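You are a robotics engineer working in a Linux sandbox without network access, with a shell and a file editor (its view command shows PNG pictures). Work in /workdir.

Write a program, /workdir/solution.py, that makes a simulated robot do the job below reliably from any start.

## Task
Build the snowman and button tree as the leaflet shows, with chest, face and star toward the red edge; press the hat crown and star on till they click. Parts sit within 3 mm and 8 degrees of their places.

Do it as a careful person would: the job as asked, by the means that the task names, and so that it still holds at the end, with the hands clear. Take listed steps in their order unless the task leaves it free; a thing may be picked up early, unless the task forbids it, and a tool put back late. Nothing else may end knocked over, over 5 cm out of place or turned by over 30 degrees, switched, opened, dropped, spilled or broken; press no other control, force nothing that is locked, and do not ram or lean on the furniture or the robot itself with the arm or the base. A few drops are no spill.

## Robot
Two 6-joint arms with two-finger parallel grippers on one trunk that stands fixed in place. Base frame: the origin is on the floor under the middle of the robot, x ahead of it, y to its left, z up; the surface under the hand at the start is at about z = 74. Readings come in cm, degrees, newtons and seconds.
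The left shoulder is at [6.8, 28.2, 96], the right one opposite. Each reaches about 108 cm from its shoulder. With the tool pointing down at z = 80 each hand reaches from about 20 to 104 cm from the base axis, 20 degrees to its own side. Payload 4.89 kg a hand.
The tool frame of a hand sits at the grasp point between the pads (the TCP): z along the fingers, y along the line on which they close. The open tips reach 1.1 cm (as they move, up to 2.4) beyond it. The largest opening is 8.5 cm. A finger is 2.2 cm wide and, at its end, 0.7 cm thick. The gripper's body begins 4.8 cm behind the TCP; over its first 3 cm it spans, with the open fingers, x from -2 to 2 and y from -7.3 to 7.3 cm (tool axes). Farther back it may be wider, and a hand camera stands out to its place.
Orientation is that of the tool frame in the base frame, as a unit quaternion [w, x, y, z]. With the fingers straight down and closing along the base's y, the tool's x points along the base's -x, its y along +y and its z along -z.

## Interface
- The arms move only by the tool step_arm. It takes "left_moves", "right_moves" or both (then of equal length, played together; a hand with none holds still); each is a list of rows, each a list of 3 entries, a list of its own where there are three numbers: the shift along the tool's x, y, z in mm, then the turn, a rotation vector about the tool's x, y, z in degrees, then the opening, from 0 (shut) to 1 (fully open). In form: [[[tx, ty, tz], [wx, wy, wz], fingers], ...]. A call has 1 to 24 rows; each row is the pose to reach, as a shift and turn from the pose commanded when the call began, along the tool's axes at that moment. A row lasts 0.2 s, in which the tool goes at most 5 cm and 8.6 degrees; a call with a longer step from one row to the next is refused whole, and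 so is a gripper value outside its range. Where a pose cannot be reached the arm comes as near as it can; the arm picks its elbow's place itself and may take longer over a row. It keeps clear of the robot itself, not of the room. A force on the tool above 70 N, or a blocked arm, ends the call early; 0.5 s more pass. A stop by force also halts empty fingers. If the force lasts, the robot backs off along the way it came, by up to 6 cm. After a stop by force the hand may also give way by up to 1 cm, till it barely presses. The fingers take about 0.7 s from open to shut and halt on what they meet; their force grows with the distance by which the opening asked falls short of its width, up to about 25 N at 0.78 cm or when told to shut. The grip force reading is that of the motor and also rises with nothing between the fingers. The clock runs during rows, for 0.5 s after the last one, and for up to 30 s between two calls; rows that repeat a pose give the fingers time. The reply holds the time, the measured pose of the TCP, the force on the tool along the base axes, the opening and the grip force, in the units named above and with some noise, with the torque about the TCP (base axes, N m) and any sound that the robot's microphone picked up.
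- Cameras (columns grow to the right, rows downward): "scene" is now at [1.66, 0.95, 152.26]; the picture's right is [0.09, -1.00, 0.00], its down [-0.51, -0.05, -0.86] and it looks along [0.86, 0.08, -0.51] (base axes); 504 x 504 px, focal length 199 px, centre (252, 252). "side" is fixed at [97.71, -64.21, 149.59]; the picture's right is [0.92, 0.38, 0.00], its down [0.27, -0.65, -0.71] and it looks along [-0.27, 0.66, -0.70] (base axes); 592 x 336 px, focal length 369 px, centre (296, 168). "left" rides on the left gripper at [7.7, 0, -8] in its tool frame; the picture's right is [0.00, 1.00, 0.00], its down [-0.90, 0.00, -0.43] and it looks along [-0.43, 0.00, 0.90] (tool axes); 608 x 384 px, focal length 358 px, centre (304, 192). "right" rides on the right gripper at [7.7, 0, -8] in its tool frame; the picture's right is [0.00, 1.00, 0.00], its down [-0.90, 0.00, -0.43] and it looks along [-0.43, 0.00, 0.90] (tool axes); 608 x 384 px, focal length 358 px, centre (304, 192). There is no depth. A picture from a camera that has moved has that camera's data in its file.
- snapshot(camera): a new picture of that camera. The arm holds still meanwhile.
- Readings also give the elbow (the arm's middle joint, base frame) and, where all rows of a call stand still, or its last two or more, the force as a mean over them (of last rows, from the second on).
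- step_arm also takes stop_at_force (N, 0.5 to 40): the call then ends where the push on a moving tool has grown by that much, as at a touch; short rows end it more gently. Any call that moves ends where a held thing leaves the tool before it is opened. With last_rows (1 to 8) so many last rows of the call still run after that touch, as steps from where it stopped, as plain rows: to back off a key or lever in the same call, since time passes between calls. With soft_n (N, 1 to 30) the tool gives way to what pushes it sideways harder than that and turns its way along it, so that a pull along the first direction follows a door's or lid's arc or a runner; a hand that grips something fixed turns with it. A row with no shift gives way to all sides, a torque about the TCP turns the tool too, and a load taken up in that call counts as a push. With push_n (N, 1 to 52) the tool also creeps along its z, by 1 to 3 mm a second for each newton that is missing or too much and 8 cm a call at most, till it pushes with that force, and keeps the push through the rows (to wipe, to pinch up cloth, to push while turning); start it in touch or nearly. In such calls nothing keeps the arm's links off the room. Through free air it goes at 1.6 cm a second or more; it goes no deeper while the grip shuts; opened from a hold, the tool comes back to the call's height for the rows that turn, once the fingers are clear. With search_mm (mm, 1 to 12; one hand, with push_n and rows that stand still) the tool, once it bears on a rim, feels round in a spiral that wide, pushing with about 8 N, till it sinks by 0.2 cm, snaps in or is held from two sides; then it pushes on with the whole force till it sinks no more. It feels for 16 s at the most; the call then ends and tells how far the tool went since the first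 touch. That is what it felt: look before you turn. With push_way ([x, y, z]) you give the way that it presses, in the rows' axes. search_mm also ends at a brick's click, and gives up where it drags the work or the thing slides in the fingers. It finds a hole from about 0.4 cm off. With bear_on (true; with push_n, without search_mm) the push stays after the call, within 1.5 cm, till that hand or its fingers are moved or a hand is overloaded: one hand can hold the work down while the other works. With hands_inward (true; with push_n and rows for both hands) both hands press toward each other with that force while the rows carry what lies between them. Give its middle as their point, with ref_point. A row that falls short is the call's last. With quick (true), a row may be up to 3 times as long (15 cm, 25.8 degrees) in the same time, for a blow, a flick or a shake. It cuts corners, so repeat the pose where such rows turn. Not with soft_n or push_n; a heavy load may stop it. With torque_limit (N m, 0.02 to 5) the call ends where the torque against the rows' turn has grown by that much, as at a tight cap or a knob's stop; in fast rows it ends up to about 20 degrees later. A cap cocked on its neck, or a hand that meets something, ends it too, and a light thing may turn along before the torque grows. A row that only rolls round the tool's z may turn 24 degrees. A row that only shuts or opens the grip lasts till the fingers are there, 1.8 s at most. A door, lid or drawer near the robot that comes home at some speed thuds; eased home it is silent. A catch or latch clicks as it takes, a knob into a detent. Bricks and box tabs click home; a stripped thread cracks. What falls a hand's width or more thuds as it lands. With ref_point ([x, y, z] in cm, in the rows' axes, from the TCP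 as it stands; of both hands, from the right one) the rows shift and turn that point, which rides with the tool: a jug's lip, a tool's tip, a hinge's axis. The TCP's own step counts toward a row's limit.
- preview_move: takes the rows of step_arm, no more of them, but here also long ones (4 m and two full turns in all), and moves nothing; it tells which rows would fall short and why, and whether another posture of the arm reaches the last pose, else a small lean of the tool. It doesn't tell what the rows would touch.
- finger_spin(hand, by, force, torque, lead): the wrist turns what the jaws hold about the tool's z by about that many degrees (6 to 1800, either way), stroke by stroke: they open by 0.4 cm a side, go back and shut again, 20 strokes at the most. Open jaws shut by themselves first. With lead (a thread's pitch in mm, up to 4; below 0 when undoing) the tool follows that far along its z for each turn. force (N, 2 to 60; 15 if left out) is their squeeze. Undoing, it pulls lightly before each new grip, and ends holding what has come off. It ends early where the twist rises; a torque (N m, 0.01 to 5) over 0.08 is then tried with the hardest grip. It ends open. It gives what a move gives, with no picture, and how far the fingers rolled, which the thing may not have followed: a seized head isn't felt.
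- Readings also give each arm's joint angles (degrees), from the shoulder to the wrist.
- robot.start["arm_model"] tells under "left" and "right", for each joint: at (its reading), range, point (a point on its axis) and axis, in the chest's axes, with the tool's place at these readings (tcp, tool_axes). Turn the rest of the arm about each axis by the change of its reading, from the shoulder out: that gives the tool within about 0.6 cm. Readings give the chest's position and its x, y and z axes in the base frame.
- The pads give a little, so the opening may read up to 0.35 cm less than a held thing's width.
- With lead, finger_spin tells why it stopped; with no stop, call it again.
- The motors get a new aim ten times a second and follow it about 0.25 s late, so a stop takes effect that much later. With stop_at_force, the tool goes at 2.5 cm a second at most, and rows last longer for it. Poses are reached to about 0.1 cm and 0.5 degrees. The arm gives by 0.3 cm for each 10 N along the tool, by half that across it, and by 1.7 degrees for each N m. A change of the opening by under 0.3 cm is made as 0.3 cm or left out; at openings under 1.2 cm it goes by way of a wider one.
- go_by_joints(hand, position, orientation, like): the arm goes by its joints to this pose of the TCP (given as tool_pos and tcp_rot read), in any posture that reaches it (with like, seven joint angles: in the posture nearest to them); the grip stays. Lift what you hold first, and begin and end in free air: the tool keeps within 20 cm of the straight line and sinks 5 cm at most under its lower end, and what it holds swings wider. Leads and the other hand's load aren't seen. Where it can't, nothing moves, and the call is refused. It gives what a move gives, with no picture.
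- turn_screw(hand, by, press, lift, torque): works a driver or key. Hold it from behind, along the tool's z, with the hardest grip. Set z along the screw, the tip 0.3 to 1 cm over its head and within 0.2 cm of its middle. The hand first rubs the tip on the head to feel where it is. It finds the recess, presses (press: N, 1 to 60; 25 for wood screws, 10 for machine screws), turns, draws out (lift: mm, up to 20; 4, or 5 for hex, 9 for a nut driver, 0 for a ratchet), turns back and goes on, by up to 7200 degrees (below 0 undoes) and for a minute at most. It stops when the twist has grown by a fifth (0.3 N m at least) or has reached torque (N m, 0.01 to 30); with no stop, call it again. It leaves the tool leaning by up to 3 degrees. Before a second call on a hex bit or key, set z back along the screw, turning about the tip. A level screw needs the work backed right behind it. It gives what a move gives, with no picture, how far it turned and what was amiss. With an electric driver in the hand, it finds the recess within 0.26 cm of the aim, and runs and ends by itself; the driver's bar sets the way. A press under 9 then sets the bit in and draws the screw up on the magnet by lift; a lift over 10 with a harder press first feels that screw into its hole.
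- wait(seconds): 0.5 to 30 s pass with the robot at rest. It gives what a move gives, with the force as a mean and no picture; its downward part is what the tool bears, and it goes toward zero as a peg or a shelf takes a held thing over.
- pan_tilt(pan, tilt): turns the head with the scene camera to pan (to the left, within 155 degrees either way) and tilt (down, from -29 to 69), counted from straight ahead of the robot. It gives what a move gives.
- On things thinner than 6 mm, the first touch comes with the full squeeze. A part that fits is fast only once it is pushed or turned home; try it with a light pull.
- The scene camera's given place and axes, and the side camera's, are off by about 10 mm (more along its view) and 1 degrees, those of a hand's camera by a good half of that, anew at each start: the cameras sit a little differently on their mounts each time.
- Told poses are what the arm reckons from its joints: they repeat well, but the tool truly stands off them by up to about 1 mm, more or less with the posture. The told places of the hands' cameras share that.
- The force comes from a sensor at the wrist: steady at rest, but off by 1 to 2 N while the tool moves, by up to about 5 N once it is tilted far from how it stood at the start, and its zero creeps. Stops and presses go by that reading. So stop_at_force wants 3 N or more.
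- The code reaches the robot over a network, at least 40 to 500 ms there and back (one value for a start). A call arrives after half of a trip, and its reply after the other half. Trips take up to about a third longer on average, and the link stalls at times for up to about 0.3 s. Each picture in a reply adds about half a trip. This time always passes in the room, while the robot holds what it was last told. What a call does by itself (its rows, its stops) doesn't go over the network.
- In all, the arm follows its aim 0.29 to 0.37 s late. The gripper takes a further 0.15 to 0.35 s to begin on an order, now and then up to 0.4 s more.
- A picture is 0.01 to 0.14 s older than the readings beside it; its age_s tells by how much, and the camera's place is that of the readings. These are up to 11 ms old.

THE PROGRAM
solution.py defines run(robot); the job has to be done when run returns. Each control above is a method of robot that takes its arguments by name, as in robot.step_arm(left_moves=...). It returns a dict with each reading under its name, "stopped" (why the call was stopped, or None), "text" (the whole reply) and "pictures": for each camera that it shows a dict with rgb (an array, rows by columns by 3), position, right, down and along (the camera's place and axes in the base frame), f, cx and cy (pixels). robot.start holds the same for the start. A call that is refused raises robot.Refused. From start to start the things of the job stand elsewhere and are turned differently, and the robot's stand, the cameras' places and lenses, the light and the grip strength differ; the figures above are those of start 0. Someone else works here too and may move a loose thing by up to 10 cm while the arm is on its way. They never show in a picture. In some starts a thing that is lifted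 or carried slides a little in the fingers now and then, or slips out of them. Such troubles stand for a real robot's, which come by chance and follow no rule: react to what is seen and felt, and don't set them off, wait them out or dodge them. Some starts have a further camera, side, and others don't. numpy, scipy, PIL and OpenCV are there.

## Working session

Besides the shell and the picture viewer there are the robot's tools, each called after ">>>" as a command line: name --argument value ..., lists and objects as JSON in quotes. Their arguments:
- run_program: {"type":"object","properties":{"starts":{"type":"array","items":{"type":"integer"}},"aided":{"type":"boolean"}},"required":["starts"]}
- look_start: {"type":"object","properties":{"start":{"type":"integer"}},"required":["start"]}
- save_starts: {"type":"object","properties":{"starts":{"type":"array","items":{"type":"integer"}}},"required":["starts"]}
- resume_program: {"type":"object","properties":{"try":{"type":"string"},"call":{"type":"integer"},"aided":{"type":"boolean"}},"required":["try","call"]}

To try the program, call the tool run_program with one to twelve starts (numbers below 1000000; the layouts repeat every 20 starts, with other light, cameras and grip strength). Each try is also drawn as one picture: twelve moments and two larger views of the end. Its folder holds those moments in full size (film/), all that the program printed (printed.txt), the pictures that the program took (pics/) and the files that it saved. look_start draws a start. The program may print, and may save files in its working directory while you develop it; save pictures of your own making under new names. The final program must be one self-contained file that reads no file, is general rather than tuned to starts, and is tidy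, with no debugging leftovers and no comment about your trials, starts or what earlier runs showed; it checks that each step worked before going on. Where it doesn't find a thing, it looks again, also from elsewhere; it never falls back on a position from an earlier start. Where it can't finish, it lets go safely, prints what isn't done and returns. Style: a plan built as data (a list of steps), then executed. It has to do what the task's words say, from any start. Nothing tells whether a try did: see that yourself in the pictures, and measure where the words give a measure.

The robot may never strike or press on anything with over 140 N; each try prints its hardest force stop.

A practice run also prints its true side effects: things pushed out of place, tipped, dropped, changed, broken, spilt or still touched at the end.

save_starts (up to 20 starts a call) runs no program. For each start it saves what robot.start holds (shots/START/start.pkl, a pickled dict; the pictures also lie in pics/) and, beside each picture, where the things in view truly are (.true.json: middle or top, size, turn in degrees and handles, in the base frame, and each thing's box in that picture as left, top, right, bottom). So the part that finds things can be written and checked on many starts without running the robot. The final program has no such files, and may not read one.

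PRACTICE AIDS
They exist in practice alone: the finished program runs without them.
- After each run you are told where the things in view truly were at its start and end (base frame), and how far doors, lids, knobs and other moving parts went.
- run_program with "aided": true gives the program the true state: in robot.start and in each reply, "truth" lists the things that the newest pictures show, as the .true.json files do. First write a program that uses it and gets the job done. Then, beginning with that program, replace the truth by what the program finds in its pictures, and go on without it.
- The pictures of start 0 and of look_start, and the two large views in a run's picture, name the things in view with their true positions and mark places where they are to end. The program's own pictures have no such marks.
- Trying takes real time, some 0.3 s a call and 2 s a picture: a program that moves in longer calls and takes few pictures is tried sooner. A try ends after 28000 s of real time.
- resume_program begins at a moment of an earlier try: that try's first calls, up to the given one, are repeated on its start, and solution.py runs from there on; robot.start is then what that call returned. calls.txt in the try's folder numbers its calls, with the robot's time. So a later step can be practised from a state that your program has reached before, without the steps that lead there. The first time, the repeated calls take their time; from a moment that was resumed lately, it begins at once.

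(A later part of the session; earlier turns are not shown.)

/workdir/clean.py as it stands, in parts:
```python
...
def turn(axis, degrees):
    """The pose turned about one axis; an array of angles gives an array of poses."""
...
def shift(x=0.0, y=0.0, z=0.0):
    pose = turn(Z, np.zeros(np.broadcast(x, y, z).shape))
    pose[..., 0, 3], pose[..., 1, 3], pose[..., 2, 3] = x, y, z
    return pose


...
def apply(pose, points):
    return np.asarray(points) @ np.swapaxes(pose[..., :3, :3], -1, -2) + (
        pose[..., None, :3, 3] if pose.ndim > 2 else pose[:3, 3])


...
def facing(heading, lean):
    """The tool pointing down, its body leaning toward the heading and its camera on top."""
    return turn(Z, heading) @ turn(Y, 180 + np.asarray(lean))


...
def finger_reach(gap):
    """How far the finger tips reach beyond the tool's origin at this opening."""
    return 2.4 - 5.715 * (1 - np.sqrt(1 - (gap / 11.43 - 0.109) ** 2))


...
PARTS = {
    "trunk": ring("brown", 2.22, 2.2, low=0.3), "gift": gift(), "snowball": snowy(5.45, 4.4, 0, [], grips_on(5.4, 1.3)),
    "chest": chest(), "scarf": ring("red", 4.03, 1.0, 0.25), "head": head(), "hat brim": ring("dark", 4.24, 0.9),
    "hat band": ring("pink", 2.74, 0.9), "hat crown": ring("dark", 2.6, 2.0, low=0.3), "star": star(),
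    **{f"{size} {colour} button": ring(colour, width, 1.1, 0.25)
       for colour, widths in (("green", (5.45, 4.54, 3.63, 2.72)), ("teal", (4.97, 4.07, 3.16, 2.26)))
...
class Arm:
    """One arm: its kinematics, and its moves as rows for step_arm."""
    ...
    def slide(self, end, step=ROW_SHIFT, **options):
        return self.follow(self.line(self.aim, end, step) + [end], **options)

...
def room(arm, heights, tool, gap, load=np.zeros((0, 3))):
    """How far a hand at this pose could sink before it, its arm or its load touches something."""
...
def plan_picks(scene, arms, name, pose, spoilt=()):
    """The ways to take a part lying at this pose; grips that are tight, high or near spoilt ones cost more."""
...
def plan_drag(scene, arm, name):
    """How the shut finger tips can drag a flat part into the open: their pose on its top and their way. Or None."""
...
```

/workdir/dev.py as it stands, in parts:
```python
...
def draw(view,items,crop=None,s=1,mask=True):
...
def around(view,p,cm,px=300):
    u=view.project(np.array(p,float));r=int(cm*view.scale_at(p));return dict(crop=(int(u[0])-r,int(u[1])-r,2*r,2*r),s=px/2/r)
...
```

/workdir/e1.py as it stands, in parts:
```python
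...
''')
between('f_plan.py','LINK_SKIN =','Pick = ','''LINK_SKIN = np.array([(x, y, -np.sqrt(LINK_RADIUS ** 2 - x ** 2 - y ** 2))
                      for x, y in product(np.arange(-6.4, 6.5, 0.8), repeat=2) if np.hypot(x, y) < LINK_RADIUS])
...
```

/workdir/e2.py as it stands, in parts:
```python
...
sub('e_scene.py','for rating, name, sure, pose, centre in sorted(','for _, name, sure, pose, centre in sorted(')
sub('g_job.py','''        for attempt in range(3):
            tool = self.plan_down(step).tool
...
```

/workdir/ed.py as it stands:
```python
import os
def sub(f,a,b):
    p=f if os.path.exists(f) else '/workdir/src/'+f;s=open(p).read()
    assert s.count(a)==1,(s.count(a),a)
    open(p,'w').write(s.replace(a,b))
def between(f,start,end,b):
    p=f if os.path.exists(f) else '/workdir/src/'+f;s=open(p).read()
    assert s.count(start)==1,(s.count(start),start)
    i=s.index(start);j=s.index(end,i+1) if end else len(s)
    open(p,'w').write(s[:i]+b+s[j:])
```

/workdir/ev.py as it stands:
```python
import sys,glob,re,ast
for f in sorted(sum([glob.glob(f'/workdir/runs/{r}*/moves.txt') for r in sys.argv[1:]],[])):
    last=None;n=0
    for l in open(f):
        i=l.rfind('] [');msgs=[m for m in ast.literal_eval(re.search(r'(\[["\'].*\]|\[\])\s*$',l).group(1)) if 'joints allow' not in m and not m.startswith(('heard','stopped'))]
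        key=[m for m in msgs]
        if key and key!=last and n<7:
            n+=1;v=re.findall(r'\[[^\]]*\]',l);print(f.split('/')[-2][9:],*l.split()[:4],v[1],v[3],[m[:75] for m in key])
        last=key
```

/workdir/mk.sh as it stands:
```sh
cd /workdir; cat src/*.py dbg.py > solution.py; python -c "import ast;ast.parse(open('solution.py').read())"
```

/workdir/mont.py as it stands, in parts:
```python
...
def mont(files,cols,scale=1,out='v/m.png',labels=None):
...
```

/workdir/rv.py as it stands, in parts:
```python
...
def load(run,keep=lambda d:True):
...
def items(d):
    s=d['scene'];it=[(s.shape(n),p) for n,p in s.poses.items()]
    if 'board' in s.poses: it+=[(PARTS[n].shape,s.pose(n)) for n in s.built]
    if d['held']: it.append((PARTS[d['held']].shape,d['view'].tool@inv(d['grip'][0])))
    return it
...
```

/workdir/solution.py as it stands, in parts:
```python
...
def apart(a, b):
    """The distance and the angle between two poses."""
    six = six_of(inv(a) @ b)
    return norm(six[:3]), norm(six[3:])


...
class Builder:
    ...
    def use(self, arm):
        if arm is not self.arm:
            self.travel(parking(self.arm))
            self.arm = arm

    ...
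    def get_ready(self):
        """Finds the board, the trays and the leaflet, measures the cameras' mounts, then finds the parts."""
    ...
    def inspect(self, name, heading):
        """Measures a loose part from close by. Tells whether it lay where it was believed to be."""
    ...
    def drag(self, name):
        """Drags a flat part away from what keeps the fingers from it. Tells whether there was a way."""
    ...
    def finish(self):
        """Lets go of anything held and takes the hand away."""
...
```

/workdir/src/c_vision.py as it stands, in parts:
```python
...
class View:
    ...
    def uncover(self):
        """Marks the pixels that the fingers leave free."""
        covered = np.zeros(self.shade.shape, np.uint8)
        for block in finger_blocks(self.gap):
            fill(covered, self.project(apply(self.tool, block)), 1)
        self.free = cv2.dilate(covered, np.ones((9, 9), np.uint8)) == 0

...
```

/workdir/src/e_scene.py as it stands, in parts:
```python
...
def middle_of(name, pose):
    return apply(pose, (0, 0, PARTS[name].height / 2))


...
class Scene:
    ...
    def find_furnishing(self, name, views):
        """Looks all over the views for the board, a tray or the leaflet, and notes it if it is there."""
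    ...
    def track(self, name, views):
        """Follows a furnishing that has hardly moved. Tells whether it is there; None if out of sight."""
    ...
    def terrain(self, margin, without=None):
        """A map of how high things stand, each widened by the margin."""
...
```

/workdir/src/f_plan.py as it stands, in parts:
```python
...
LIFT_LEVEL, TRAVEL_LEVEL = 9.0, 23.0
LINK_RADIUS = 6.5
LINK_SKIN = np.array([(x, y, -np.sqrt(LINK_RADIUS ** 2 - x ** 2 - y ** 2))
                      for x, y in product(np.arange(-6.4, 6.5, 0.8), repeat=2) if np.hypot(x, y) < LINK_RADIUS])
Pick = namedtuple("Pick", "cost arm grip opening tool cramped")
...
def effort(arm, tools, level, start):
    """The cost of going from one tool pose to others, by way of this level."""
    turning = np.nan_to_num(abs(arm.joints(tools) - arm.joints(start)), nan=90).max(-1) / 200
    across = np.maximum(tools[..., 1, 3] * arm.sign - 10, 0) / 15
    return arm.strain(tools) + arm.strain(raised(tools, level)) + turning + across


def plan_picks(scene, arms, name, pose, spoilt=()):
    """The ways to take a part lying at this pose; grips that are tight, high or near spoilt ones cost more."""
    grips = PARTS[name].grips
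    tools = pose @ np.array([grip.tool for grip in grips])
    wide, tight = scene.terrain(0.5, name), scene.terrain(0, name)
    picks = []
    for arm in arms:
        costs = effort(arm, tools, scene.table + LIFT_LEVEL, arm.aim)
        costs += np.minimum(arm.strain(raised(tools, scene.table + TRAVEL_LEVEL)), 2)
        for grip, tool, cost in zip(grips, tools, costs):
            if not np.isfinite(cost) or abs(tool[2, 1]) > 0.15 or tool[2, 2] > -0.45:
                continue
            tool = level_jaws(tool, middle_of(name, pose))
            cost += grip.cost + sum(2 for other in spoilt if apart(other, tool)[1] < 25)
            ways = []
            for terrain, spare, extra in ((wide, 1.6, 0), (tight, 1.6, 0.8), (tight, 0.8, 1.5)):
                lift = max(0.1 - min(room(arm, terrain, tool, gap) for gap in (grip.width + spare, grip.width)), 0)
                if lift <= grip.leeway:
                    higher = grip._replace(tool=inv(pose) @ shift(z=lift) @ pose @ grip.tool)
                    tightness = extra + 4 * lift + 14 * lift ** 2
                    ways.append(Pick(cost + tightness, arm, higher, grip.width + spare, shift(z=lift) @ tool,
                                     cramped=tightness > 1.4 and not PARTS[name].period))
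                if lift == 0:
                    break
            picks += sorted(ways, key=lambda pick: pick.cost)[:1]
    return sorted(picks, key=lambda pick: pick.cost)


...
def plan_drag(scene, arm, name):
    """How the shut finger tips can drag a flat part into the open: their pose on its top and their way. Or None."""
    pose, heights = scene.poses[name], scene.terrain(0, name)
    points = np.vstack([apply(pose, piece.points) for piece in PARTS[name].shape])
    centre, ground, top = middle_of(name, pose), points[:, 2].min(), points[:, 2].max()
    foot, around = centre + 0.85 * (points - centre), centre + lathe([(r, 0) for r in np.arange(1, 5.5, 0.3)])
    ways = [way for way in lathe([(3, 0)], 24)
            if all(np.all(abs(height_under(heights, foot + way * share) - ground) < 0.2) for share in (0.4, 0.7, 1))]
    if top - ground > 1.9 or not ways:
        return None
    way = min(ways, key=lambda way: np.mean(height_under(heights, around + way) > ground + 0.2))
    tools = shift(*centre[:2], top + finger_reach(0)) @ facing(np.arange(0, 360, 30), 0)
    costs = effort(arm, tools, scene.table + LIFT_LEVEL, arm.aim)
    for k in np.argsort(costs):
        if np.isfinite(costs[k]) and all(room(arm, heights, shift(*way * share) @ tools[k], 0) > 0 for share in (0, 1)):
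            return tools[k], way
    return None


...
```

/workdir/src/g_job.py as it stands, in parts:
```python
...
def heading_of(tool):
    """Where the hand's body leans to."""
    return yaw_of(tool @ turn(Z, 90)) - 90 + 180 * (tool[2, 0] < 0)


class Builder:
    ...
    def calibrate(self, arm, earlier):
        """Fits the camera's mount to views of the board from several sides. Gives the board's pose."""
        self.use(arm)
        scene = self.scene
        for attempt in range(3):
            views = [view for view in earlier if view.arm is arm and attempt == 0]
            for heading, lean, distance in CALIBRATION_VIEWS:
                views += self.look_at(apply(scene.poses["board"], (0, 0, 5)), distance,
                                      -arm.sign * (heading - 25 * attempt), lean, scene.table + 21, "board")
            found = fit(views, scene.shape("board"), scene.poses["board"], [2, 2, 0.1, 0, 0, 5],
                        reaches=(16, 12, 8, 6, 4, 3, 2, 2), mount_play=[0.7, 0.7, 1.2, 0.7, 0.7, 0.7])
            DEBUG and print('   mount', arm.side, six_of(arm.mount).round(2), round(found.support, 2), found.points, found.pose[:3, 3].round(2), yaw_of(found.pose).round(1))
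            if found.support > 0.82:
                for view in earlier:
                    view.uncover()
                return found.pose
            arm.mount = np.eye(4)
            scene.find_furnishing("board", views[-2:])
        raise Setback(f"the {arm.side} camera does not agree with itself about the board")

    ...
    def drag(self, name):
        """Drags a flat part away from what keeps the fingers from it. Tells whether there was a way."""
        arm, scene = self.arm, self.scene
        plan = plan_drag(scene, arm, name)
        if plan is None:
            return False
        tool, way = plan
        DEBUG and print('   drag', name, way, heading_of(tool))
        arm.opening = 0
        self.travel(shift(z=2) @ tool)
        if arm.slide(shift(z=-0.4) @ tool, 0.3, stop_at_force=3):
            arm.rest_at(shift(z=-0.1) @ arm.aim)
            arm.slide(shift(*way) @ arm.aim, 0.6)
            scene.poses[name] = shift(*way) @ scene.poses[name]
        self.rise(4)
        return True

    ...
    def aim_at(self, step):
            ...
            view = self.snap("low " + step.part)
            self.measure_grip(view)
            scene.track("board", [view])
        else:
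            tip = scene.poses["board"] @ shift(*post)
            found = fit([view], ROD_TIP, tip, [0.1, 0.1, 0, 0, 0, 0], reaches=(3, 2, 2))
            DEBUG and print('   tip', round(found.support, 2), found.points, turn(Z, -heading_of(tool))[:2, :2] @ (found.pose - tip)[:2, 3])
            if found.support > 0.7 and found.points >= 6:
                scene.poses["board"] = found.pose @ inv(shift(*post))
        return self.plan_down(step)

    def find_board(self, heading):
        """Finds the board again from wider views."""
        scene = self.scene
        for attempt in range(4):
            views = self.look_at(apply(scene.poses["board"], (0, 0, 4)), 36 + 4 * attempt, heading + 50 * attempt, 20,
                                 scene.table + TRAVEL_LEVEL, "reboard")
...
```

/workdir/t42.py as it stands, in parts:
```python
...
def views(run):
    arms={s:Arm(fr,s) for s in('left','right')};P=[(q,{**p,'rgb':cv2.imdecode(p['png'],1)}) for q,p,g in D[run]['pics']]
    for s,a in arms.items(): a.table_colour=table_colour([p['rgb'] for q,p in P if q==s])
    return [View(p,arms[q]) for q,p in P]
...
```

```bash
cd /workdir; awk '/^small teal button [0-9]/,/^star [0-9]/' runs/029_start1007/dbg.txt | grep "take\|off\|sight\|track\|drag" | cut -c1-210 | head -24; cat > q6.py <<'E'
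from rv import *
ims=[];lab=[]
for r in ('029_start1001','029_start1004','029_start1007'):
    raw=pickle.load(open(f'runs/{r}/views.pkl','rb'));want={}
    for n in ('trunk','gift','snowball','chest','head','hat crown'):
        ks=[k for k,d in enumerate(raw) if d['tag']=='pregrip '+n]
        if len(ks)>1:
            want[max(k for k in range(ks[1]) if raw[k]['tag']=='look '+n)]=(n,raw[ks[1]]['poses'][n])
        else:
            want[[k for k,d in enumerate(raw) if d['tag']=='look '+n][-1]]=(n,None)
    del raw
    for d in load(r,lambda d:d['k'] in want):
        n,p=want[d['k']];p=d['scene'].poses[n] if p is None else p
        v=d['view'];ims.append(draw(v,[],mask=False,**around(v,middle_of(n,p),4.5,230)));lab.append(r[-4:]+' '+n)
mont(ims,6,1,'v/a.png',lab)
L=load('029_start1007',lambda d:d['tag'] in('pregrip small teal button','look small teal button'))
mont([draw(d['view'],items(d)) for d in L[-2:]],2,1,'v/b.png',[d['tag'] for d in L[-2:]])
E
python q6.py
```

```text
   sight small teal button 0.91 [68.37 18.95 74.45] 0.0 0.0 [ 0.12 -0.15  0.01]
   take small teal button left cost 0.0 heading -250.0 lean 33.0 2.26 3.86
   sight small teal button 0.15 [66.97  1.33 75.94] -11.4 0.3 [-0.06 -0.1   0.  ]
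   sight small teal button 0.13 [66.91  1.29 75.94] -11.4 0.3 [-0.13 -0.13  0.  ]
   track board 0.93 260 [ 0.06  0.16 -0.03]
   track blue tray 1.0 19 [-0.11 -0.18 -0.32]
   track tan tray 0.94 48 [0.19 0.16 0.  ]
   sight small teal button 0.85 [64.83 14.02 73.94] 0.0 0.0 [-0.04 -0.04  0.  ]
   take small teal button left cost 3.3 heading 90.0 lean 42.0 2.26 3.86
   off stopped in row 6 (left hand): the force on the tool changed by as much as was asked; the commanded pose now lies on the row's line, as far along as the tool got [ 0.08 -0.03  0.4 ]
   sight small teal button 0.88 [64.86 14.04 73.94] 0.0 0.0 [0.03 0.02 0.  ]
   take small teal button left cost 5.2 heading 90.0 lean 42.0 2.26 3.86
   off stopped in row 6 (left hand): the force on the tool changed by as much as was asked; the commanded pose now lies on the row's line, as far along as the tool got [ 0.04 -0.02  0.42]
   sight small teal button 0.81 [64.83 14.03 73.94] 0.0 0.0 [-0.03 -0.01  0.  ]
   take small teal button left cost 7.2 heading 90.0 lean 42.0 2.26 3.86
   off stopped in row 6 (left hand): the force on the tool changed by as much as was asked; the commanded pose now lies on the row's line, as far along as the tool got [0.13 0.01 0.43]
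   sight small teal button 0.88 [64.83 14.05 73.94] 0.0 0.0 [-0.    0.02  0.  ]
   take small teal button left cost 9.2 heading 90.0 lean 42.0 2.26 3.86
   off stopped in row 6 (left hand): the force on the tool changed by as much as was asked; the commanded pose now lies on the row's line, as far along as the tool got [ 0.04 -0.01  0.43]
   sight small teal button 0.81 [64.85 14.04 73.94] 0.0 0.0 [ 0.02 -0.01 -0.  ]
   take small teal button left cost 11.2 heading 90.0 lean 42.0 2.26 3.86
   off stopped in row 6 (left hand): the force on the tool changed by as much as was asked; the commanded pose now lies on the row's line, as far along as the tool got [0.07 0.07 0.38]
   sight small teal button 0.9 [64.84 14.05 73.94] 0.0 0.0 [-0.01  0.01  0.  ]
   take small teal button left cost 13.2 heading 90.0 lean 42.0 2.26 3.86
```

View /workdir/v/a.png

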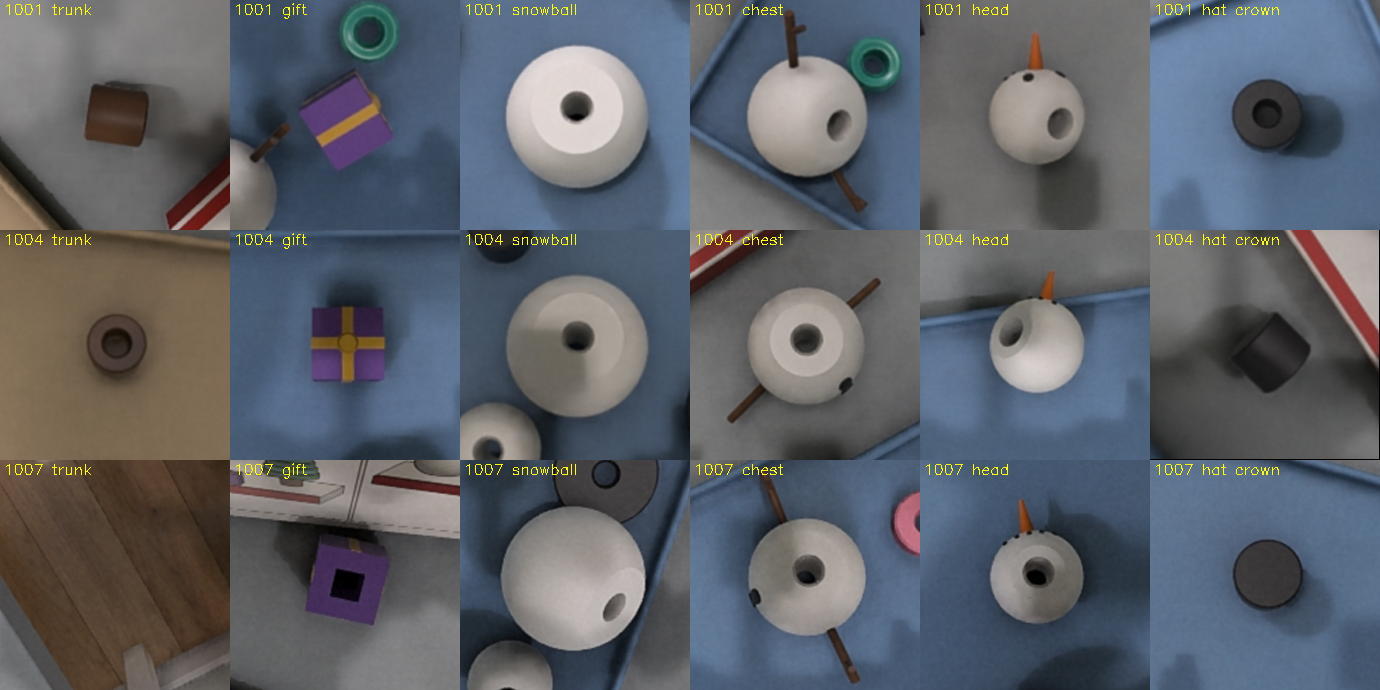

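View /workdir/v/b.png

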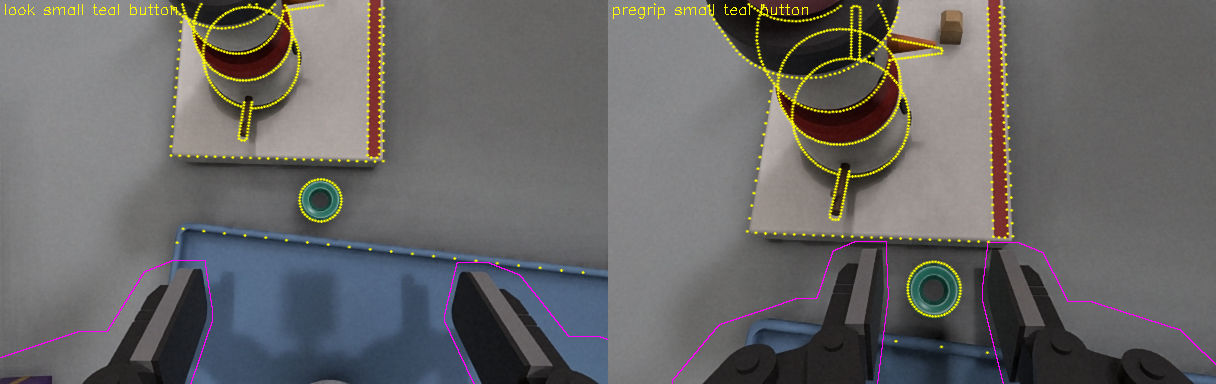

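```bash
cd /workdir; cat > q7.py <<'E'
from rv import *
n='small teal button'
raw=pickle.load(open('runs/029_start1007/views.pkl','rb'));k=max(k for k,d in enumerate(raw) if d['tag']=='pregrip '+n);del raw
d=load('029_start1007',lambda d:d['k']==k)[0]
s=d['scene'];s.left_bound=60;arms=[Arm(fr,'right'),Arm(fr,'left')]
print({m:p[:3,3].round(1) for m,p in s.poses.items()})
P=plan_picks(s,arms,n,s.poses[n])
for p in P[:6]: print(p.arm.side,round(p.cost,1),heading_of(p.tool).round(),np.degrees(np.arcsin(p.tool[2,0])).round(),p.opening,p.cramped,p.tool[:3,3])
for a in arms:
    r=plan_drag(s,a,n);print(a.side,r and (heading_of(r[0]),r[1]))
pose,heights=s.poses[n],s.terrain(0,n)
points=np.vstack([apply(pose,q.points) for q in PARTS[n].shape]);centre=middle_of(n,pose);top=points[:,2].max()
for a in arms:
  for lean in (0,15,30):
    tools=shift(*centre[:2],top)@facing(np.arange(0,360,30),lean)@shift(1.1*np.sign(lean),0,-finger_reach(0))
    print(a.side,lean,np.array([room(a,heights,t,0) for t in tools]).round(1))
E
python q7.py
```

```text
{'board': array([66.9,  2.1, 73.9]), 'blue tray': array([59.3, 30.4, 73.9]), 'tan tray': array([ 59.4, -24.4,  73.9]), 'leaflet': array([81.5, 29.2, 73.9]), 'star': array([ 74.9, -28.9,  74.9]), 'trunk': array([37.7, 10.1, 73.9]), 'snowball': array([64.6, 25.7, 74.4]), 'small teal button': array([64.8, 14. , 73.9])}
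left 1.7 90.0 42.0 3.86 False [64.84 14.95 76.6 ]
right None
left None
right 0 [-3.1 -3.4 -1.7 -1.2 -5.7 -0.3 -3.1 -3.  -1.7 -1.7 -1.7 -1.7]
right 15 [-7.9 -2.8 -0.5 -0.5 -4.1 -0.3  1.1 -3.2 -7.6 -3.3 -7.8 -3.1]
right 30 [-8.2 -inf -inf  0.2 -0.1  0.2  1.1 -0.4 -8.9 -9.2 -8.9 -9.7]
left 0 [-3.1 -3.4 -1.7 -1.2 -5.7 -0.3 -3.1 -3.  -1.7 -1.7 -1.7 -1.7]
left 15 [-7.9 -2.8 -0.5 -0.5 -4.1 -0.3  1.1 -3.2 -7.6 -3.3 -7.8 -3.1]
left 30 [-8.2  0.2 -0.1  0.2 -0.1  0.2  1.1 -0.4 -8.9 -9.2 -8.9 -9.7]
```

```bash
cd /workdir; cat > e3.py <<'E'
from ed import *
sub('f_plan.py','''    tools = shift(*centre[:2], top + finger_reach(0)) @ facing(np.arange(0, 360, 30), 0)
    costs = effort(arm, tools, scene.table + LIFT_LEVEL, arm.aim)
''','''    heading, lean = np.array(list(product(range(0, 360, 15), DRAG_LEANS))).T
    tools = shift(*centre[:2], top) @ facing(heading, lean) @ shift(1.1 * np.sign(lean), 0, -finger_reach(0))
    costs = effort(arm, tools, scene.table + LIFT_LEVEL, arm.aim) + lean / 30
''')
sub('f_plan.py','LINK_RADIUS = 6.5\n','DRAG_LEANS = (0, 30)\nLINK_RADIUS = 6.5\n')
sub('f_plan.py','''            cost += grip.cost + sum(2 for other in spoilt if apart(other, tool)[1] < 25)
            ways = []
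''','''            failed, ways = sum(apart(other, tool)[1] < 25 for other in spoilt), []
''')
sub('f_plan.py','''                    tightness = extra + 4 * lift + 14 * lift ** 2
                    ways.append(Pick(cost + tightness, arm, higher, grip.width + spare, shift(z=lift) @ tool,
                                     cramped=tightness > 1.4 and not PARTS[name].period))
''','''                    risk = extra + 4 * lift + 14 * lift ** 2 + 2 * failed
                    ways.append(Pick(cost + grip.cost + risk, arm, higher, grip.width + spare, shift(z=lift) @ tool,
                                     cramped=risk > 1.4 and not PARTS[name].period))
''')
E
python e3.py; python q7.py 2>&1 | sed -n 2,5p; cat > x_drag.py <<'E'

DRAG_LEANS=(30,)
def run(robot):
    b=Builder(robot);b.get_ready()
    for n,a in (('small teal button',1),('hat band',1),('scarf',1),('hat brim',1),('large green button',0),('small green button',0),('widest teal button',0)):
        b.use(b.arms[a]);b.inspect(n,90*(2*a-1));p=b.scene.poses[n][:2,3].copy()
        ok=b.drag(n);q=b.scene.poses[n][:2,3].copy();b.inspect(n,90*(2*a-1))
        r=b.scene.poses.get(n)
        print(f"{n} {ok} planned {(q-p).round(1)} got {r is not None and (r[:2,3]-p).round(1)}")
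    b.finish()
E
cat src/*.py x_drag.py dbg.py > solution.py
```

```text
left 1.7 90.0 42.0 3.86 False [64.84 14.95 76.6 ]
right (np.float64(255.00000000000003), array([-3.,  0.,  0.]))
left (np.float64(75.00000000000001), array([-3.,  0.,  0.]))
right 0 [-3.1 -3.4 -1.7 -1.2 -5.7 -0.3 -3.1 -3.  -1.7 -1.7 -1.7 -1.7]
```

>>> run_program --starts '[1007]'

```text
start 1007: the program ran to its end; ended at 238 s after 115 calls; force stops 1, the hardest at 70 N; side effects: none; picture: runs/030_start1007/film.png
truly, at the start (base frame, cm): snow board middle [66.6, 2.1, 82.6], turned -91.0 degrees; large snowball middle [59.4, 30.3, 76.7], turned -96.0 degrees; snowman chest middle [68.5, 29.3, 76.3], turned -96.0 degrees; scarf ring middle [51.1, 39.8, 75.0], turned -96.0 degrees; snowman head middle [48.7, 22.9, 76.0], turned -96.0 degrees; hat brim middle [58.5, 21.9, 74.9], turned -96.0 degrees; hat band middle [71.2, 37.0, 74.9], turned 172.0 degrees; tree trunk middle [59.5, -15.7, 75.6], turned -90.0 degrees; widest green tree button middle [59.5, -24.2, 75.0], turned -90.0 degrees; widest teal tree button middle [50.3, -15.7, 75.0], turned -90.0 degrees; large green tree button middle [84.8, -13.7, 74.5], turned -34.0 degrees; large teal tree button middle [50.3, -32.7, 75.0], turned -90.0 degrees; medium green tree button middle [68.1, -26.7, 75.0], turned 92.0 degrees; medium teal tree button middle [59.5, -32.7, 75.0], turned -90.0 degrees; small green tree button middle [50.3, -24.2, 75.0], turned -90.0 degrees; small teal tree button middle [68.3, 19.1, 75.0], turned 25.0 degrees
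truly, at the end (base frame, cm): snow board middle [72.8, 1.1, 82.6], turned -89.0 degrees; large snowball middle [60.0, 29.7, 76.7], turned -96.0 degrees; snowman chest middle [69.2, 28.7, 76.3], turned -96.0 degrees; scarf ring middle [53.0, 38.0, 75.0], turned -100.0 degrees; snowman head middle [49.3, 22.4, 76.0], turned -96.0 degrees; hat brim middle [56.6, 22.8, 74.9], turned -98.0 degrees; hat band middle [68.8, 36.3, 74.9], turned 162.0 degrees; tree trunk middle [59.6, -15.6, 75.6], turned -90.0 degrees; widest green tree button middle [59.6, -24.1, 75.0], turned -90.0 degrees; widest teal tree button middle [50.4, -15.6, 75.0], turned -90.0 degrees; large green tree button middle [87.7, -13.4, 74.5], turned -26.0 degrees; large teal tree button middle [50.4, -32.6, 75.0], turned -90.0 degrees; medium green tree button middle [68.2, -26.6, 75.0], turned 92.0 degrees; medium teal tree button middle [59.6, -32.6, 75.0], turned -90.0 degrees; small green tree button middle [51.6, -26.5, 75.0], turned -78.0 degrees; small teal tree button middle [67.4, 20.8, 75.0], turned 25.0 degrees
small teal button True planned [-1.5  2.6] got [-1.6  2.3] (t 148.4 call 64)
hat band True planned [-3.  0.] got [-3.  -0.1] (t 164.1 call 73)
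scarf True planned [ 2.1 -2.1] got [ 1.9 -1.8] (t 178.1 call 82)
hat brim True planned [-2.6  1.5] got [-2.5  1.5] (t 192.8 call 91)
large green button True planned [3. 0.] got [2.9 0.3] (t 212.9 call 101)
small green button True planned [ 1.5 -2.6] got [ 1.3 -2.3] (t 228.2 call 110)
widest teal button False planned [0. 0.] got [ 0. -0.] (t 233.1 call 114)
```

```bash
cd /workdir; sh mk.sh
```

```text
(no output)
```

```bash
cd /workdir; cut -c1-220 runs/030_start1007/dbg.txt | head -50; python ev.py 030; awk '{print}' runs/030_start1007/moves.txt | sed 's/\["[a-z]* joints allow[^"]*"//' | awk '$1>=28 && $1<=64' | cut -c1-250
```

```text
    board [((0.16), (0.48), 2311), ((0.24), (0.71), 2188), ((0.07), (0.46), 1128)]
    blue tray [((0.71), (0.91), 428), ((0.29), (0.6), 451), ((0.11), (0.43), 502)]
    tan tray [((0.42), (0.9), 479), ((0.2), (0.67), 509), ((0.16), (0.59), 511)]
    leaflet [((0.34), (0.83), 209), ((0.25), (0.82), 210), ((0.1), (0.62), 228)]
   mount left [-0.81 -0.36 -0.66 -0.17 -0.51 -0.46] 0.88 2595 [66.67  2.05 73.96] -90.9
   mount right [ 0.23  0.08 -0.23 -0.58 -0.38 -0.02] 0.52 2490 [66.46  2.14 74.02] -91.0
    board [((0.2), (0.49), 751), ((0.38), (0.94), 763), ((0.09), (0.51), 633)]
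   mount right [ 0.01  0.14 -0.23 -0.52 -0.17 -0.02] 0.99 1434 [72.74  1.09 73.91] -88.5
   track board 0.26 2520 [ 0.06 -0.05 -0.76]
   track blue tray 0.94 460 [-0.23 -1.08 -0.06]
   track tan tray 0.94 506 [ 0.49 -0.25 -0.03]
   track leaflet 0.77 205 [-0.41  1.38  0.09]
   sight small teal button 0.91 [68.41 19.02 74.44] 0.0 0.0 [ 0.04 -0.05  0.01]
   drag small teal button [-1.5  2.6  0. ] 90.0
   sight small teal button 0.89 [66.81 21.33 74.44] 0.0 0.0 [-0.1  -0.29 -0.  ]
small teal button True planned [-1.5  2.6] got [-1.6  2.3]
   sight hat band 0.93 [71.25 36.95 74.43] 0.0 0.0 [-0.03  0.02 -0.  ]
   drag hat band [-3.  0.  0.] -195.0
   sight hat band 0.93 [68.27 36.88 74.43] 0.0 0.0 [ 0.02 -0.06 -0.  ]
hat band True planned [-3.  0.] got [-3.  -0.1]
   sight scarf 0.95 [51.27 39.75 74.43] 0.0 0.0 [ 0.08  0.05 -0.  ]
   drag scarf [ 2.12 -2.12  0.  ] -210.0
   sight scarf 0.95 [53.14 37.99 74.43] 0.0 0.0 [-0.25  0.35  0.  ]
scarf True planned [ 2.1 -2.1] got [ 1.9 -1.8]
   sight hat brim 0.91 [59.26 21.22 74.45] 0.0 0.0 [ 0.75 -0.64  0.02]
   drag hat brim [-2.6  1.5  0. ] 75.00000000000003
   unmoved 0.85
   sight hat brim 0.95 [56.76 22.72 74.45] 0.0 0.0 [ 0.09 -0.   -0.  ]
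hat brim True planned [-2.6  1.5] got [-2.5  1.5]
   sight large green button 0.96 [ 84.7  -13.71  73.97] 0.0 0.0 [-0.03 -0.07  0.03]
   drag large green button [3. 0. 0.] -90.00000000000001
   sight large green button 0.96 [ 87.6  -13.41  73.97] 0.0 0.0 [-0.1  0.3 -0. ]
large green button True planned [3. 0.] got [2.9 0.3]
   sight small green button 0.93 [ 50.25 -24.18  74.44] 0.0 0.0 [0.01 0.13 0.01]
   drag small green button [ 1.5 -2.6  0. ] -75.00000000000003
   sight small green button 0.93 [ 51.55 -26.5   74.44] 0.0 0.0 [-0.2   0.27  0.  ]
small green button True planned [ 1.5 -2.6] got [ 1.3 -2.3]
   sight widest teal button 0.95 [ 50.26 -15.68  74.42] 0.0 0.0 [ 0.07  0.06 -0.02]
   sight widest teal button 0.94 [ 50.3  -15.71  74.42] 0.0 0.0 [ 0.04 -0.03  0.  ]
widest teal button False planned [0. 0.] got [ 0. -0.]
   real 258 cpu 42
1007 107 225.6 right 7 [51.61, -26.77, 77.97] [-11.8, 23.5, 0.0, 125.2, 134.3, 63.4, 60.0] ['stops so far: 1, the hardest at 70 N']
29 54.2 left 22 [-260.0, 340.0, 22.0] 1.0 [55.33, 3.17, 99.59] 8.51 [0.5, 0.4, 0.9] [28.2, 15.7, 0.0, 97.6, 124.1, 95.8, 27.5] ]
31 57.3 left 11 [-114.0, 16.0, 44.0] 1.0 [67.49, 4.67, 97.7] 8.51 [1.0, -0.1, -0.8] [13.8, 31.2, 0.0, 75.8, 104.8, 70.3, 83.4] ]
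33 59.5 left 7 [85.0, -53.0, 5.0] 1.0 [69.66, -4.83, 100.15] 8.51 [0.2, 0.0, 0.4] [27.6, 45.7, 0.0, 45.6, 87.8, 93.3, 137.6] ]
35 62.1 left 9 [-139.0, 27.0, 47.0] 1.0 [62.31, 7.72, 96.66] 8.51 [0.9, 0.5, 0.4] [13.0, 16.8, 0.0, 113.3, 160.4, 72.3, 152.8] ]
37 67.7 left 21 [-252.0, 44.0, -313.0] 1.0 [31.86, 31.78, 107.97] 8.51 [0.6, 0.2, 0.4] [-7.2, -35.7, 0.0, 123.3, 87.6, 90.0, -6.8] ]
38 70.8 right 12 [-234.0, 350.0, 83.0] 1.0 [55.4, 3.05, 99.64] 8.51 [-0.8, -0.5, -0.2] [33.2, 21.2, 0.0, 89.8, 121.0, 96.6, 32.6] ]
40 73.9 right 11 [-114.0, -15.0, 44.0] 1.0 [67.46, 1.42, 97.73] 8.51 [-1.0, 0.8, 0.1] [18.5, 35.1, 0.0, 70.0, 104.5, 69.9, 88.7] ]
42 75.9 right 6 [97.0, 35.0, 10.0] 1.0 [67.52, 11.52, 100.07] 8.51 [0.6, -0.3, 0.1] [32.7, 50.4, 0.0, 37.2, 84.7, 93.8, 127.7] ]
44 80.8 right 20 [-33.0, -1.0, 27.0] 1.0 [67.18, 8.01, 97.69] 8.51 [-0.2, -0.3, -0.1] [31.6, 35.6, 0.0, 73.5, 125.8, 96.9, -31.1] ]
45 85.5 right 20 [88.0, 26.0, -14.0] 1.0 [60.65, 1.41, 96.7] 8.51 [-1.1, -0.5, -0.4] [30.6, 23.0, 0.0, 104.9, 161.9, 99.0, -167.1] ]
47 92.3 right 23 [22.0, 55.0, -21.0] 1.0 [62.61, -3.77, 99.76] 8.51 [-0.5, 0.7, -0.2] [22.5, 21.5, 0.0, 89.9, 123.5, 89.5, -2.3] ]
49 95.3 right 11 [-114.0, -16.0, 46.0] 1.0 [74.23, 0.01, 97.64] 8.51 [-0.4, 0.9, 0.4] [16.7, 49.8, 0.0, 42.1, 81.8, 72.5, 60.0] ]
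51 97.3 right 6 [95.0, 35.0, 8.0] 1.0 [70.22, 8.99, 100.13] 8.51 [-0.1, -0.6, -0.4] [30.5, 49.5, 0.0, 39.4, 88.1, 94.8, 100.3] ]
53 100.5 right 12 [-117.0, -54.0, 45.0] 1.0 [69.27, -4.27, 96.62] 8.51 [-1.2, 0.3, 0.0] [12.9, 26.1, 0.0, 98.7, 152.3, 67.4, 143.5] ]
55 133.8 right 20 [-296.0, -146.0, -346.0] 1.0 [31.95, -31.9, 107.98] 8.51 [0.4, 0.3, 0.2] [-7.6, -35.8, 0.0, 123.3, 87.7, 89.9, -7.5] ]
56 138.1 left 18 [-364.0, -84.0, 250.0] 1.0 [68.35, 23.55, 82.94] 8.51 [1.0, 0.4, -0.5] [-7.6, 33.2, 0.0, 101.4, 129.4, 57.1, 80.5] ]
58 139.8 left 4 [21.0, -1.0, 47.0] 0.0 [68.37, 19.26, 80.05] 0.0 [0.9, 0.4, -0.3] [-2.5, 36.5, 0.0, 100.9, 136.1, 60.2, 87.1] ]
59 142.3 left 9 [-11.0, -0.0, 20.0] 0.0 [68.43, 19.32, 78.02] 0.0 [1.2, 0.0, 0.0] [-2.6, 38.7, 0.0, 101.1, 138.4, 60.2, 87.1] , "stopped in row 9 (left hand): the force on the tool changed by as much as was asked; the commanded pose now lies on the r
60 143.8 left 4 [-0.0, 0.0, 1.0] 0.0 [68.43, 19.32, 78.02] 0.0 [0.7, -0.3, 1.8] [-2.6, 38.7, 0.0, 101.1, 138.4, 60.1, 87.1] ]
61 145.9 left 7 [-23.0, 15.0, -13.0] 0.0 [66.92, 21.93, 78.03] 0.0 [1.5, -0.9, 2.8] [-5.1, 36.7, 0.0, 104.6, 138.4, 60.2, 84.1] ]
62 147.0 left 2 [20.0, -0.0, -35.0] 0.0 [66.97, 21.94, 81.93] 0.0 [0.8, 0.4, -0.6] [-5.1, 32.6, 0.0, 103.7, 133.5, 60.3, 84.1] ]
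63 148.4 left 4 [-32.0, 0.0, -30.0] 1.0 [66.93, 26.13, 82.97] 8.51 [1.3, 0.1, -0.7] [-10.1, 31.2, 0.0, 104.2, 129.0, 57.8, 78.2] ]
```

View /workdir/runs/030_start1007/film.png

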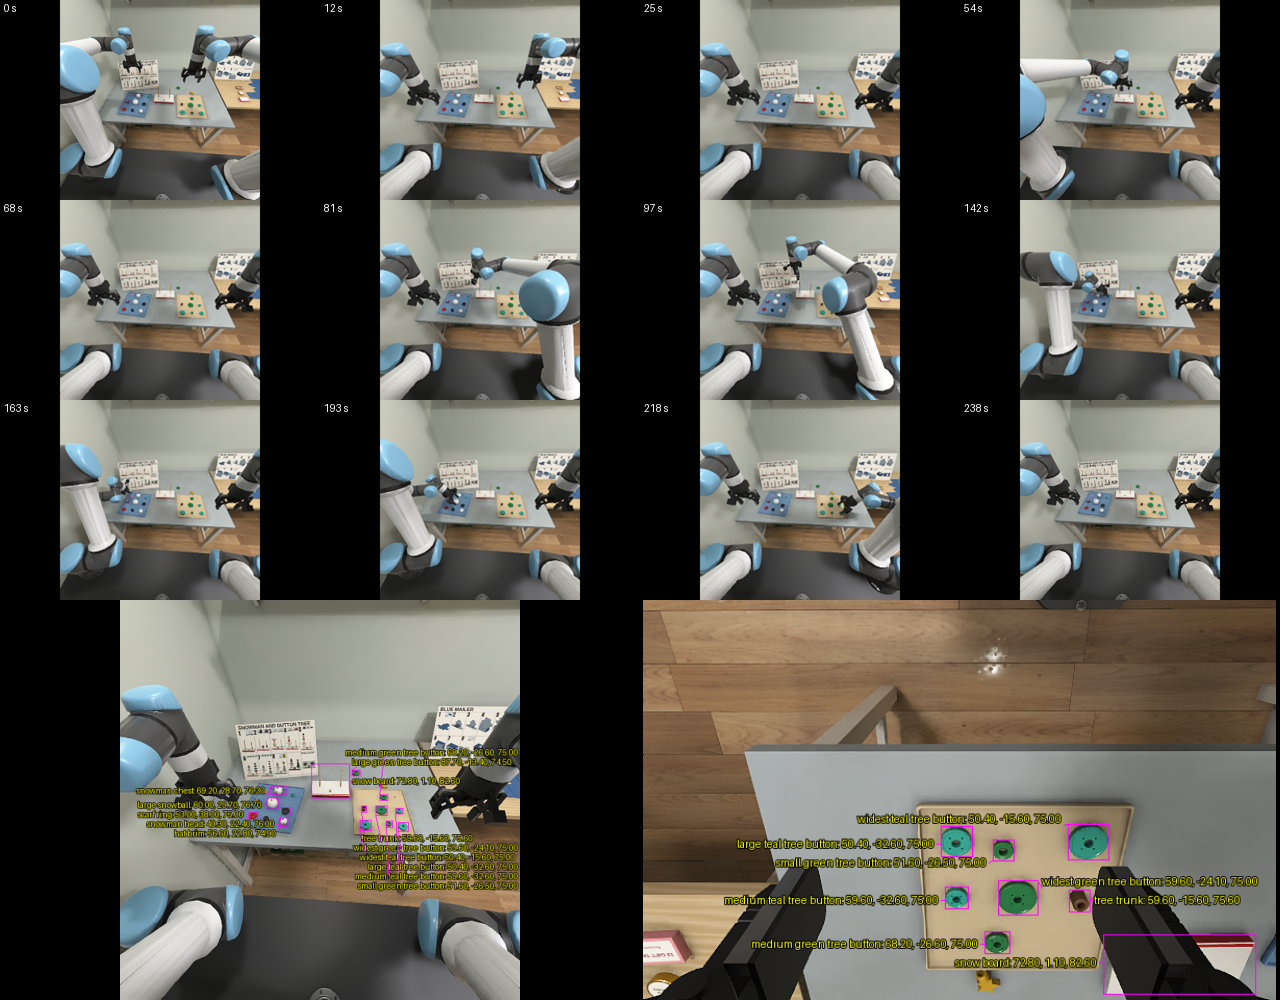

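```bash
cd /workdir; sed 's/\["[a-z]* joints allow[^"]*"//' runs/029_start1007/moves.txt | awk '$1>=37 && $1<=50' | cut -c1-150; sed 's/\["[a-z]* joints allow[^"]*"//' runs/030_start1007/moves.txt | awk '$1>=104 && $1<=108' | cut -c1-330; cat > q8.py <<'E'
from rv import *
L=load('030_start1007',lambda d:d['tag']=='board' and 35<d['call']<49)
B=shift(66.6,2.1,74)@turn(Z,-91)
mont([draw(d['view'],[(BOARD,B)]) for d in L],3,.75,'v/a.png',[f"{d['side']} call {d['call']}" for d in L])
E
python q8.py
```

```text
37 65.9 left 21 [-250.0, 44.0, -315.0] 1.0 [32.01, 31.97, 108.1] 8.51 [0.3, 0.4, 0.2] [-7.6, -35.4, 0.0, 122.9, 87.3, 90.0, -7.6] ]
38 69.0 right 12 [-232.0, 351.0, 81.0] 1.0 [55.39, 3.13, 99.67] 8.51 [-0.2, -1.0, -0.2] [33.4, 21.3, 0.0, 89.6, 120.9, 96.8, 32.5] ]
40 72.0 right 11 [-114.0, -16.0, 44.0] 1.0 [67.38, 1.48, 97.78] 8.51 [-0.9, 1.1, 0.0] [18.6, 35.1, 0.0, 69.8, 104.2, 70.0, 88.5] ]
42 74.0 right 6 [96.0, 36.0, 10.0] 1.0 [67.6, 11.46, 100.14] 8.51 [0.2, -0.4, -0.3] [32.7, 50.3, 0.0, 37.4, 85.0, 94.0, 127.9] ]
44 78.8 right 20 [-33.0, -1.0, 28.0] 1.0 [67.19, 8.03, 97.6] 8.51 [-0.1, 0.0, -0.3] [31.6, 35.6, 0.0, 73.6, 126.1, 96.7, -31.3] ]
45 83.5 right 20 [88.0, 26.0, -14.0] 1.0 [60.57, 1.49, 96.62] 8.51 [-1.1, -0.4, -0.3] [30.6, 23.1, 0.0, 105.1, 162.3, 99.0, -167.1] ]
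47 108.9 right 12 [-151.0, 138.0, 55.0] 1.0 [55.28, -14.25, 83.53] 8.51 [-0.5, -1.3, -0.5] [25.3, 26.6, 0.0, 124.3, 175.3, 112.8, -139.8] ]
49 111.0 right 4 [18.0, -1.0, 45.0] 0.45 [58.99, -15.51, 80.71] 3.76 [-0.5, -1.2, -0.6] [23.9, 32.8, 0.0, 118.0, 171.7, 116.1, -131.1] ]
104 219.6 right 4 [22.0, 1.0, 48.0] 0.0 [50.36, -24.46, 80.08] 0.0 [-1.1, 0.6, 0.7] [-9.3, 19.9, 0.0, 126.5, 133.1, 62.9, 62.6] ]
105 222.2 right 9 [-11.0, -0.0, 21.0] 0.0 [50.29, -24.39, 77.98] 0.0 [-0.6, 0.8, 1.6] [-9.2, 22.8, 0.0, 127.2, 136.7, 62.8, 62.7] , "stopped in row 9 (right hand): the force on the tool changed by as much as was asked; the commanded pose now lies on the row's line, as far along as the tool got"]
106 223.6 right 4 [-1.0, -0.0, 1.0] 0.0 [50.3, -24.39, 77.99] 0.0 [-1.5, 1.6, 4.5] [-9.2, 22.8, 0.0, 127.2, 136.7, 62.8, 62.7] ]
107 225.6 right 7 [-25.0, 8.0, -14.0] 0.0 [51.61, -26.77, 77.97] 0.0 [-1.3, 0.9, 1.6] [-11.8, 23.5, 0.0, 125.2, 134.3, 63.4, 60.0] , 'stops so far: 1, the hardest at 70 N', 'stopped in row 7 (right hand): the force on the tool passed its limit at 70 N (the readings are from after the stop); the commanded pose is now the measured
108 226.7 right 2 [20.0, 0.0, -35.0] 0.0 [51.57, -26.69, 81.97] 0.0 [-0.6, 0.9, 0.2] [-11.7, 18.1, 0.0, 124.1, 127.8, 63.4, 60.0] , 'stops so far: 1, the hardest at 70 N']
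```

View /workdir/v/a.png

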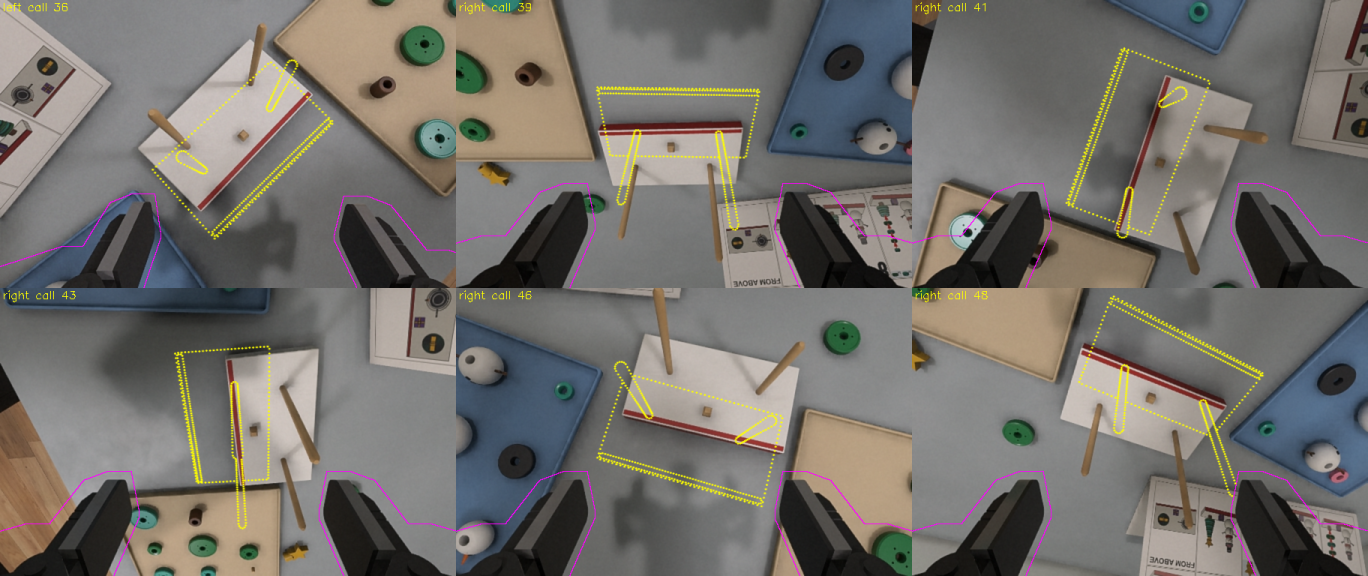

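```bash
cd /workdir; cat > e4.py <<'E'
from ed import *
sub('g_job.py','''            arm.slide(shift(*way) @ arm.aim, 0.6)
            scene.poses[name] = shift(*way) @ scene.poses[name]
''','''            start = arm.aim
            arm.slide(shift(*way) @ start, 0.3, stop_at_force=8)
            scene.poses[name] = shift(*(arm.aim - start)[:2, 3]) @ scene.poses[name]
''')
sub('g_job.py','''            if found.support > 0.82:
                for view in earlier:
                    view.uncover()
                return found.pose
            arm.mount = np.eye(4)
            scene.find_furnishing("board", views[-2:])
''','''            scene.poses["board"] = found.pose
            if found.support > 0.82 and scene.track("board", views[-1:]):
                for view in earlier:
                    view.uncover()
                return found.pose
            arm.mount = np.eye(4)
            self.find_board(0)
''')
E
python e4.py; sed -n '/def calibrate/,/def search/p;/def find_board/,/def lower/p' src/g_job.py
```

```text
    def calibrate(self, arm, earlier):
        """Fits the camera's mount to views of the board from several sides. Gives the board's pose."""
        self.use(arm)
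        scene = self.scene
        for attempt in range(3):
            views = [view for view in earlier if view.arm is arm and attempt == 0]
            for heading, lean, distance in CALIBRATION_VIEWS:
                views += self.look_at(apply(scene.poses["board"], (0, 0, 5)), distance,
                                      -arm.sign * (heading - 25 * attempt), lean, scene.table + 21, "board")
            found = fit(views, scene.shape("board"), scene.poses["board"], [2, 2, 0.1, 0, 0, 5],
                        reaches=(16, 12, 8, 6, 4, 3, 2, 2), mount_play=[0.7, 0.7, 1.2, 0.7, 0.7, 0.7])
            DEBUG and print('   mount', arm.side, six_of(arm.mount).round(2), round(found.support, 2), found.points, found.pose[:3, 3].round(2), yaw_of(found.pose).round(1))
            scene.poses["board"] = found.pose
            if found.support > 0.82 and scene.track("board", views[-1:]):
                for view in earlier:
                    view.uncover()
                return found.pose
            arm.mount = np.eye(4)
            self.find_board(0)
        raise Setback(f"the {arm.side} camera does not agree with itself about the board")

    def search(self, name):
    def find_board(self, heading):
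        """Finds the board again from wider views."""
        scene = self.scene
        for attempt in range(4):
            views = self.look_at(apply(scene.poses["board"], (0, 0, 4)), 36 + 4 * attempt, heading + 50 * attempt, 20,
                                 scene.table + TRAVEL_LEVEL, "reboard")
            for view in views:
                if self.held:
                    self.measure_grip(view)
                if not scene.track("board", views):
                    scene.find_furnishing("board", views)
                if scene.track("board", views):
                    return
        raise Setback("the board is not where it was")

    def lower(self, tool, depth, near):
```

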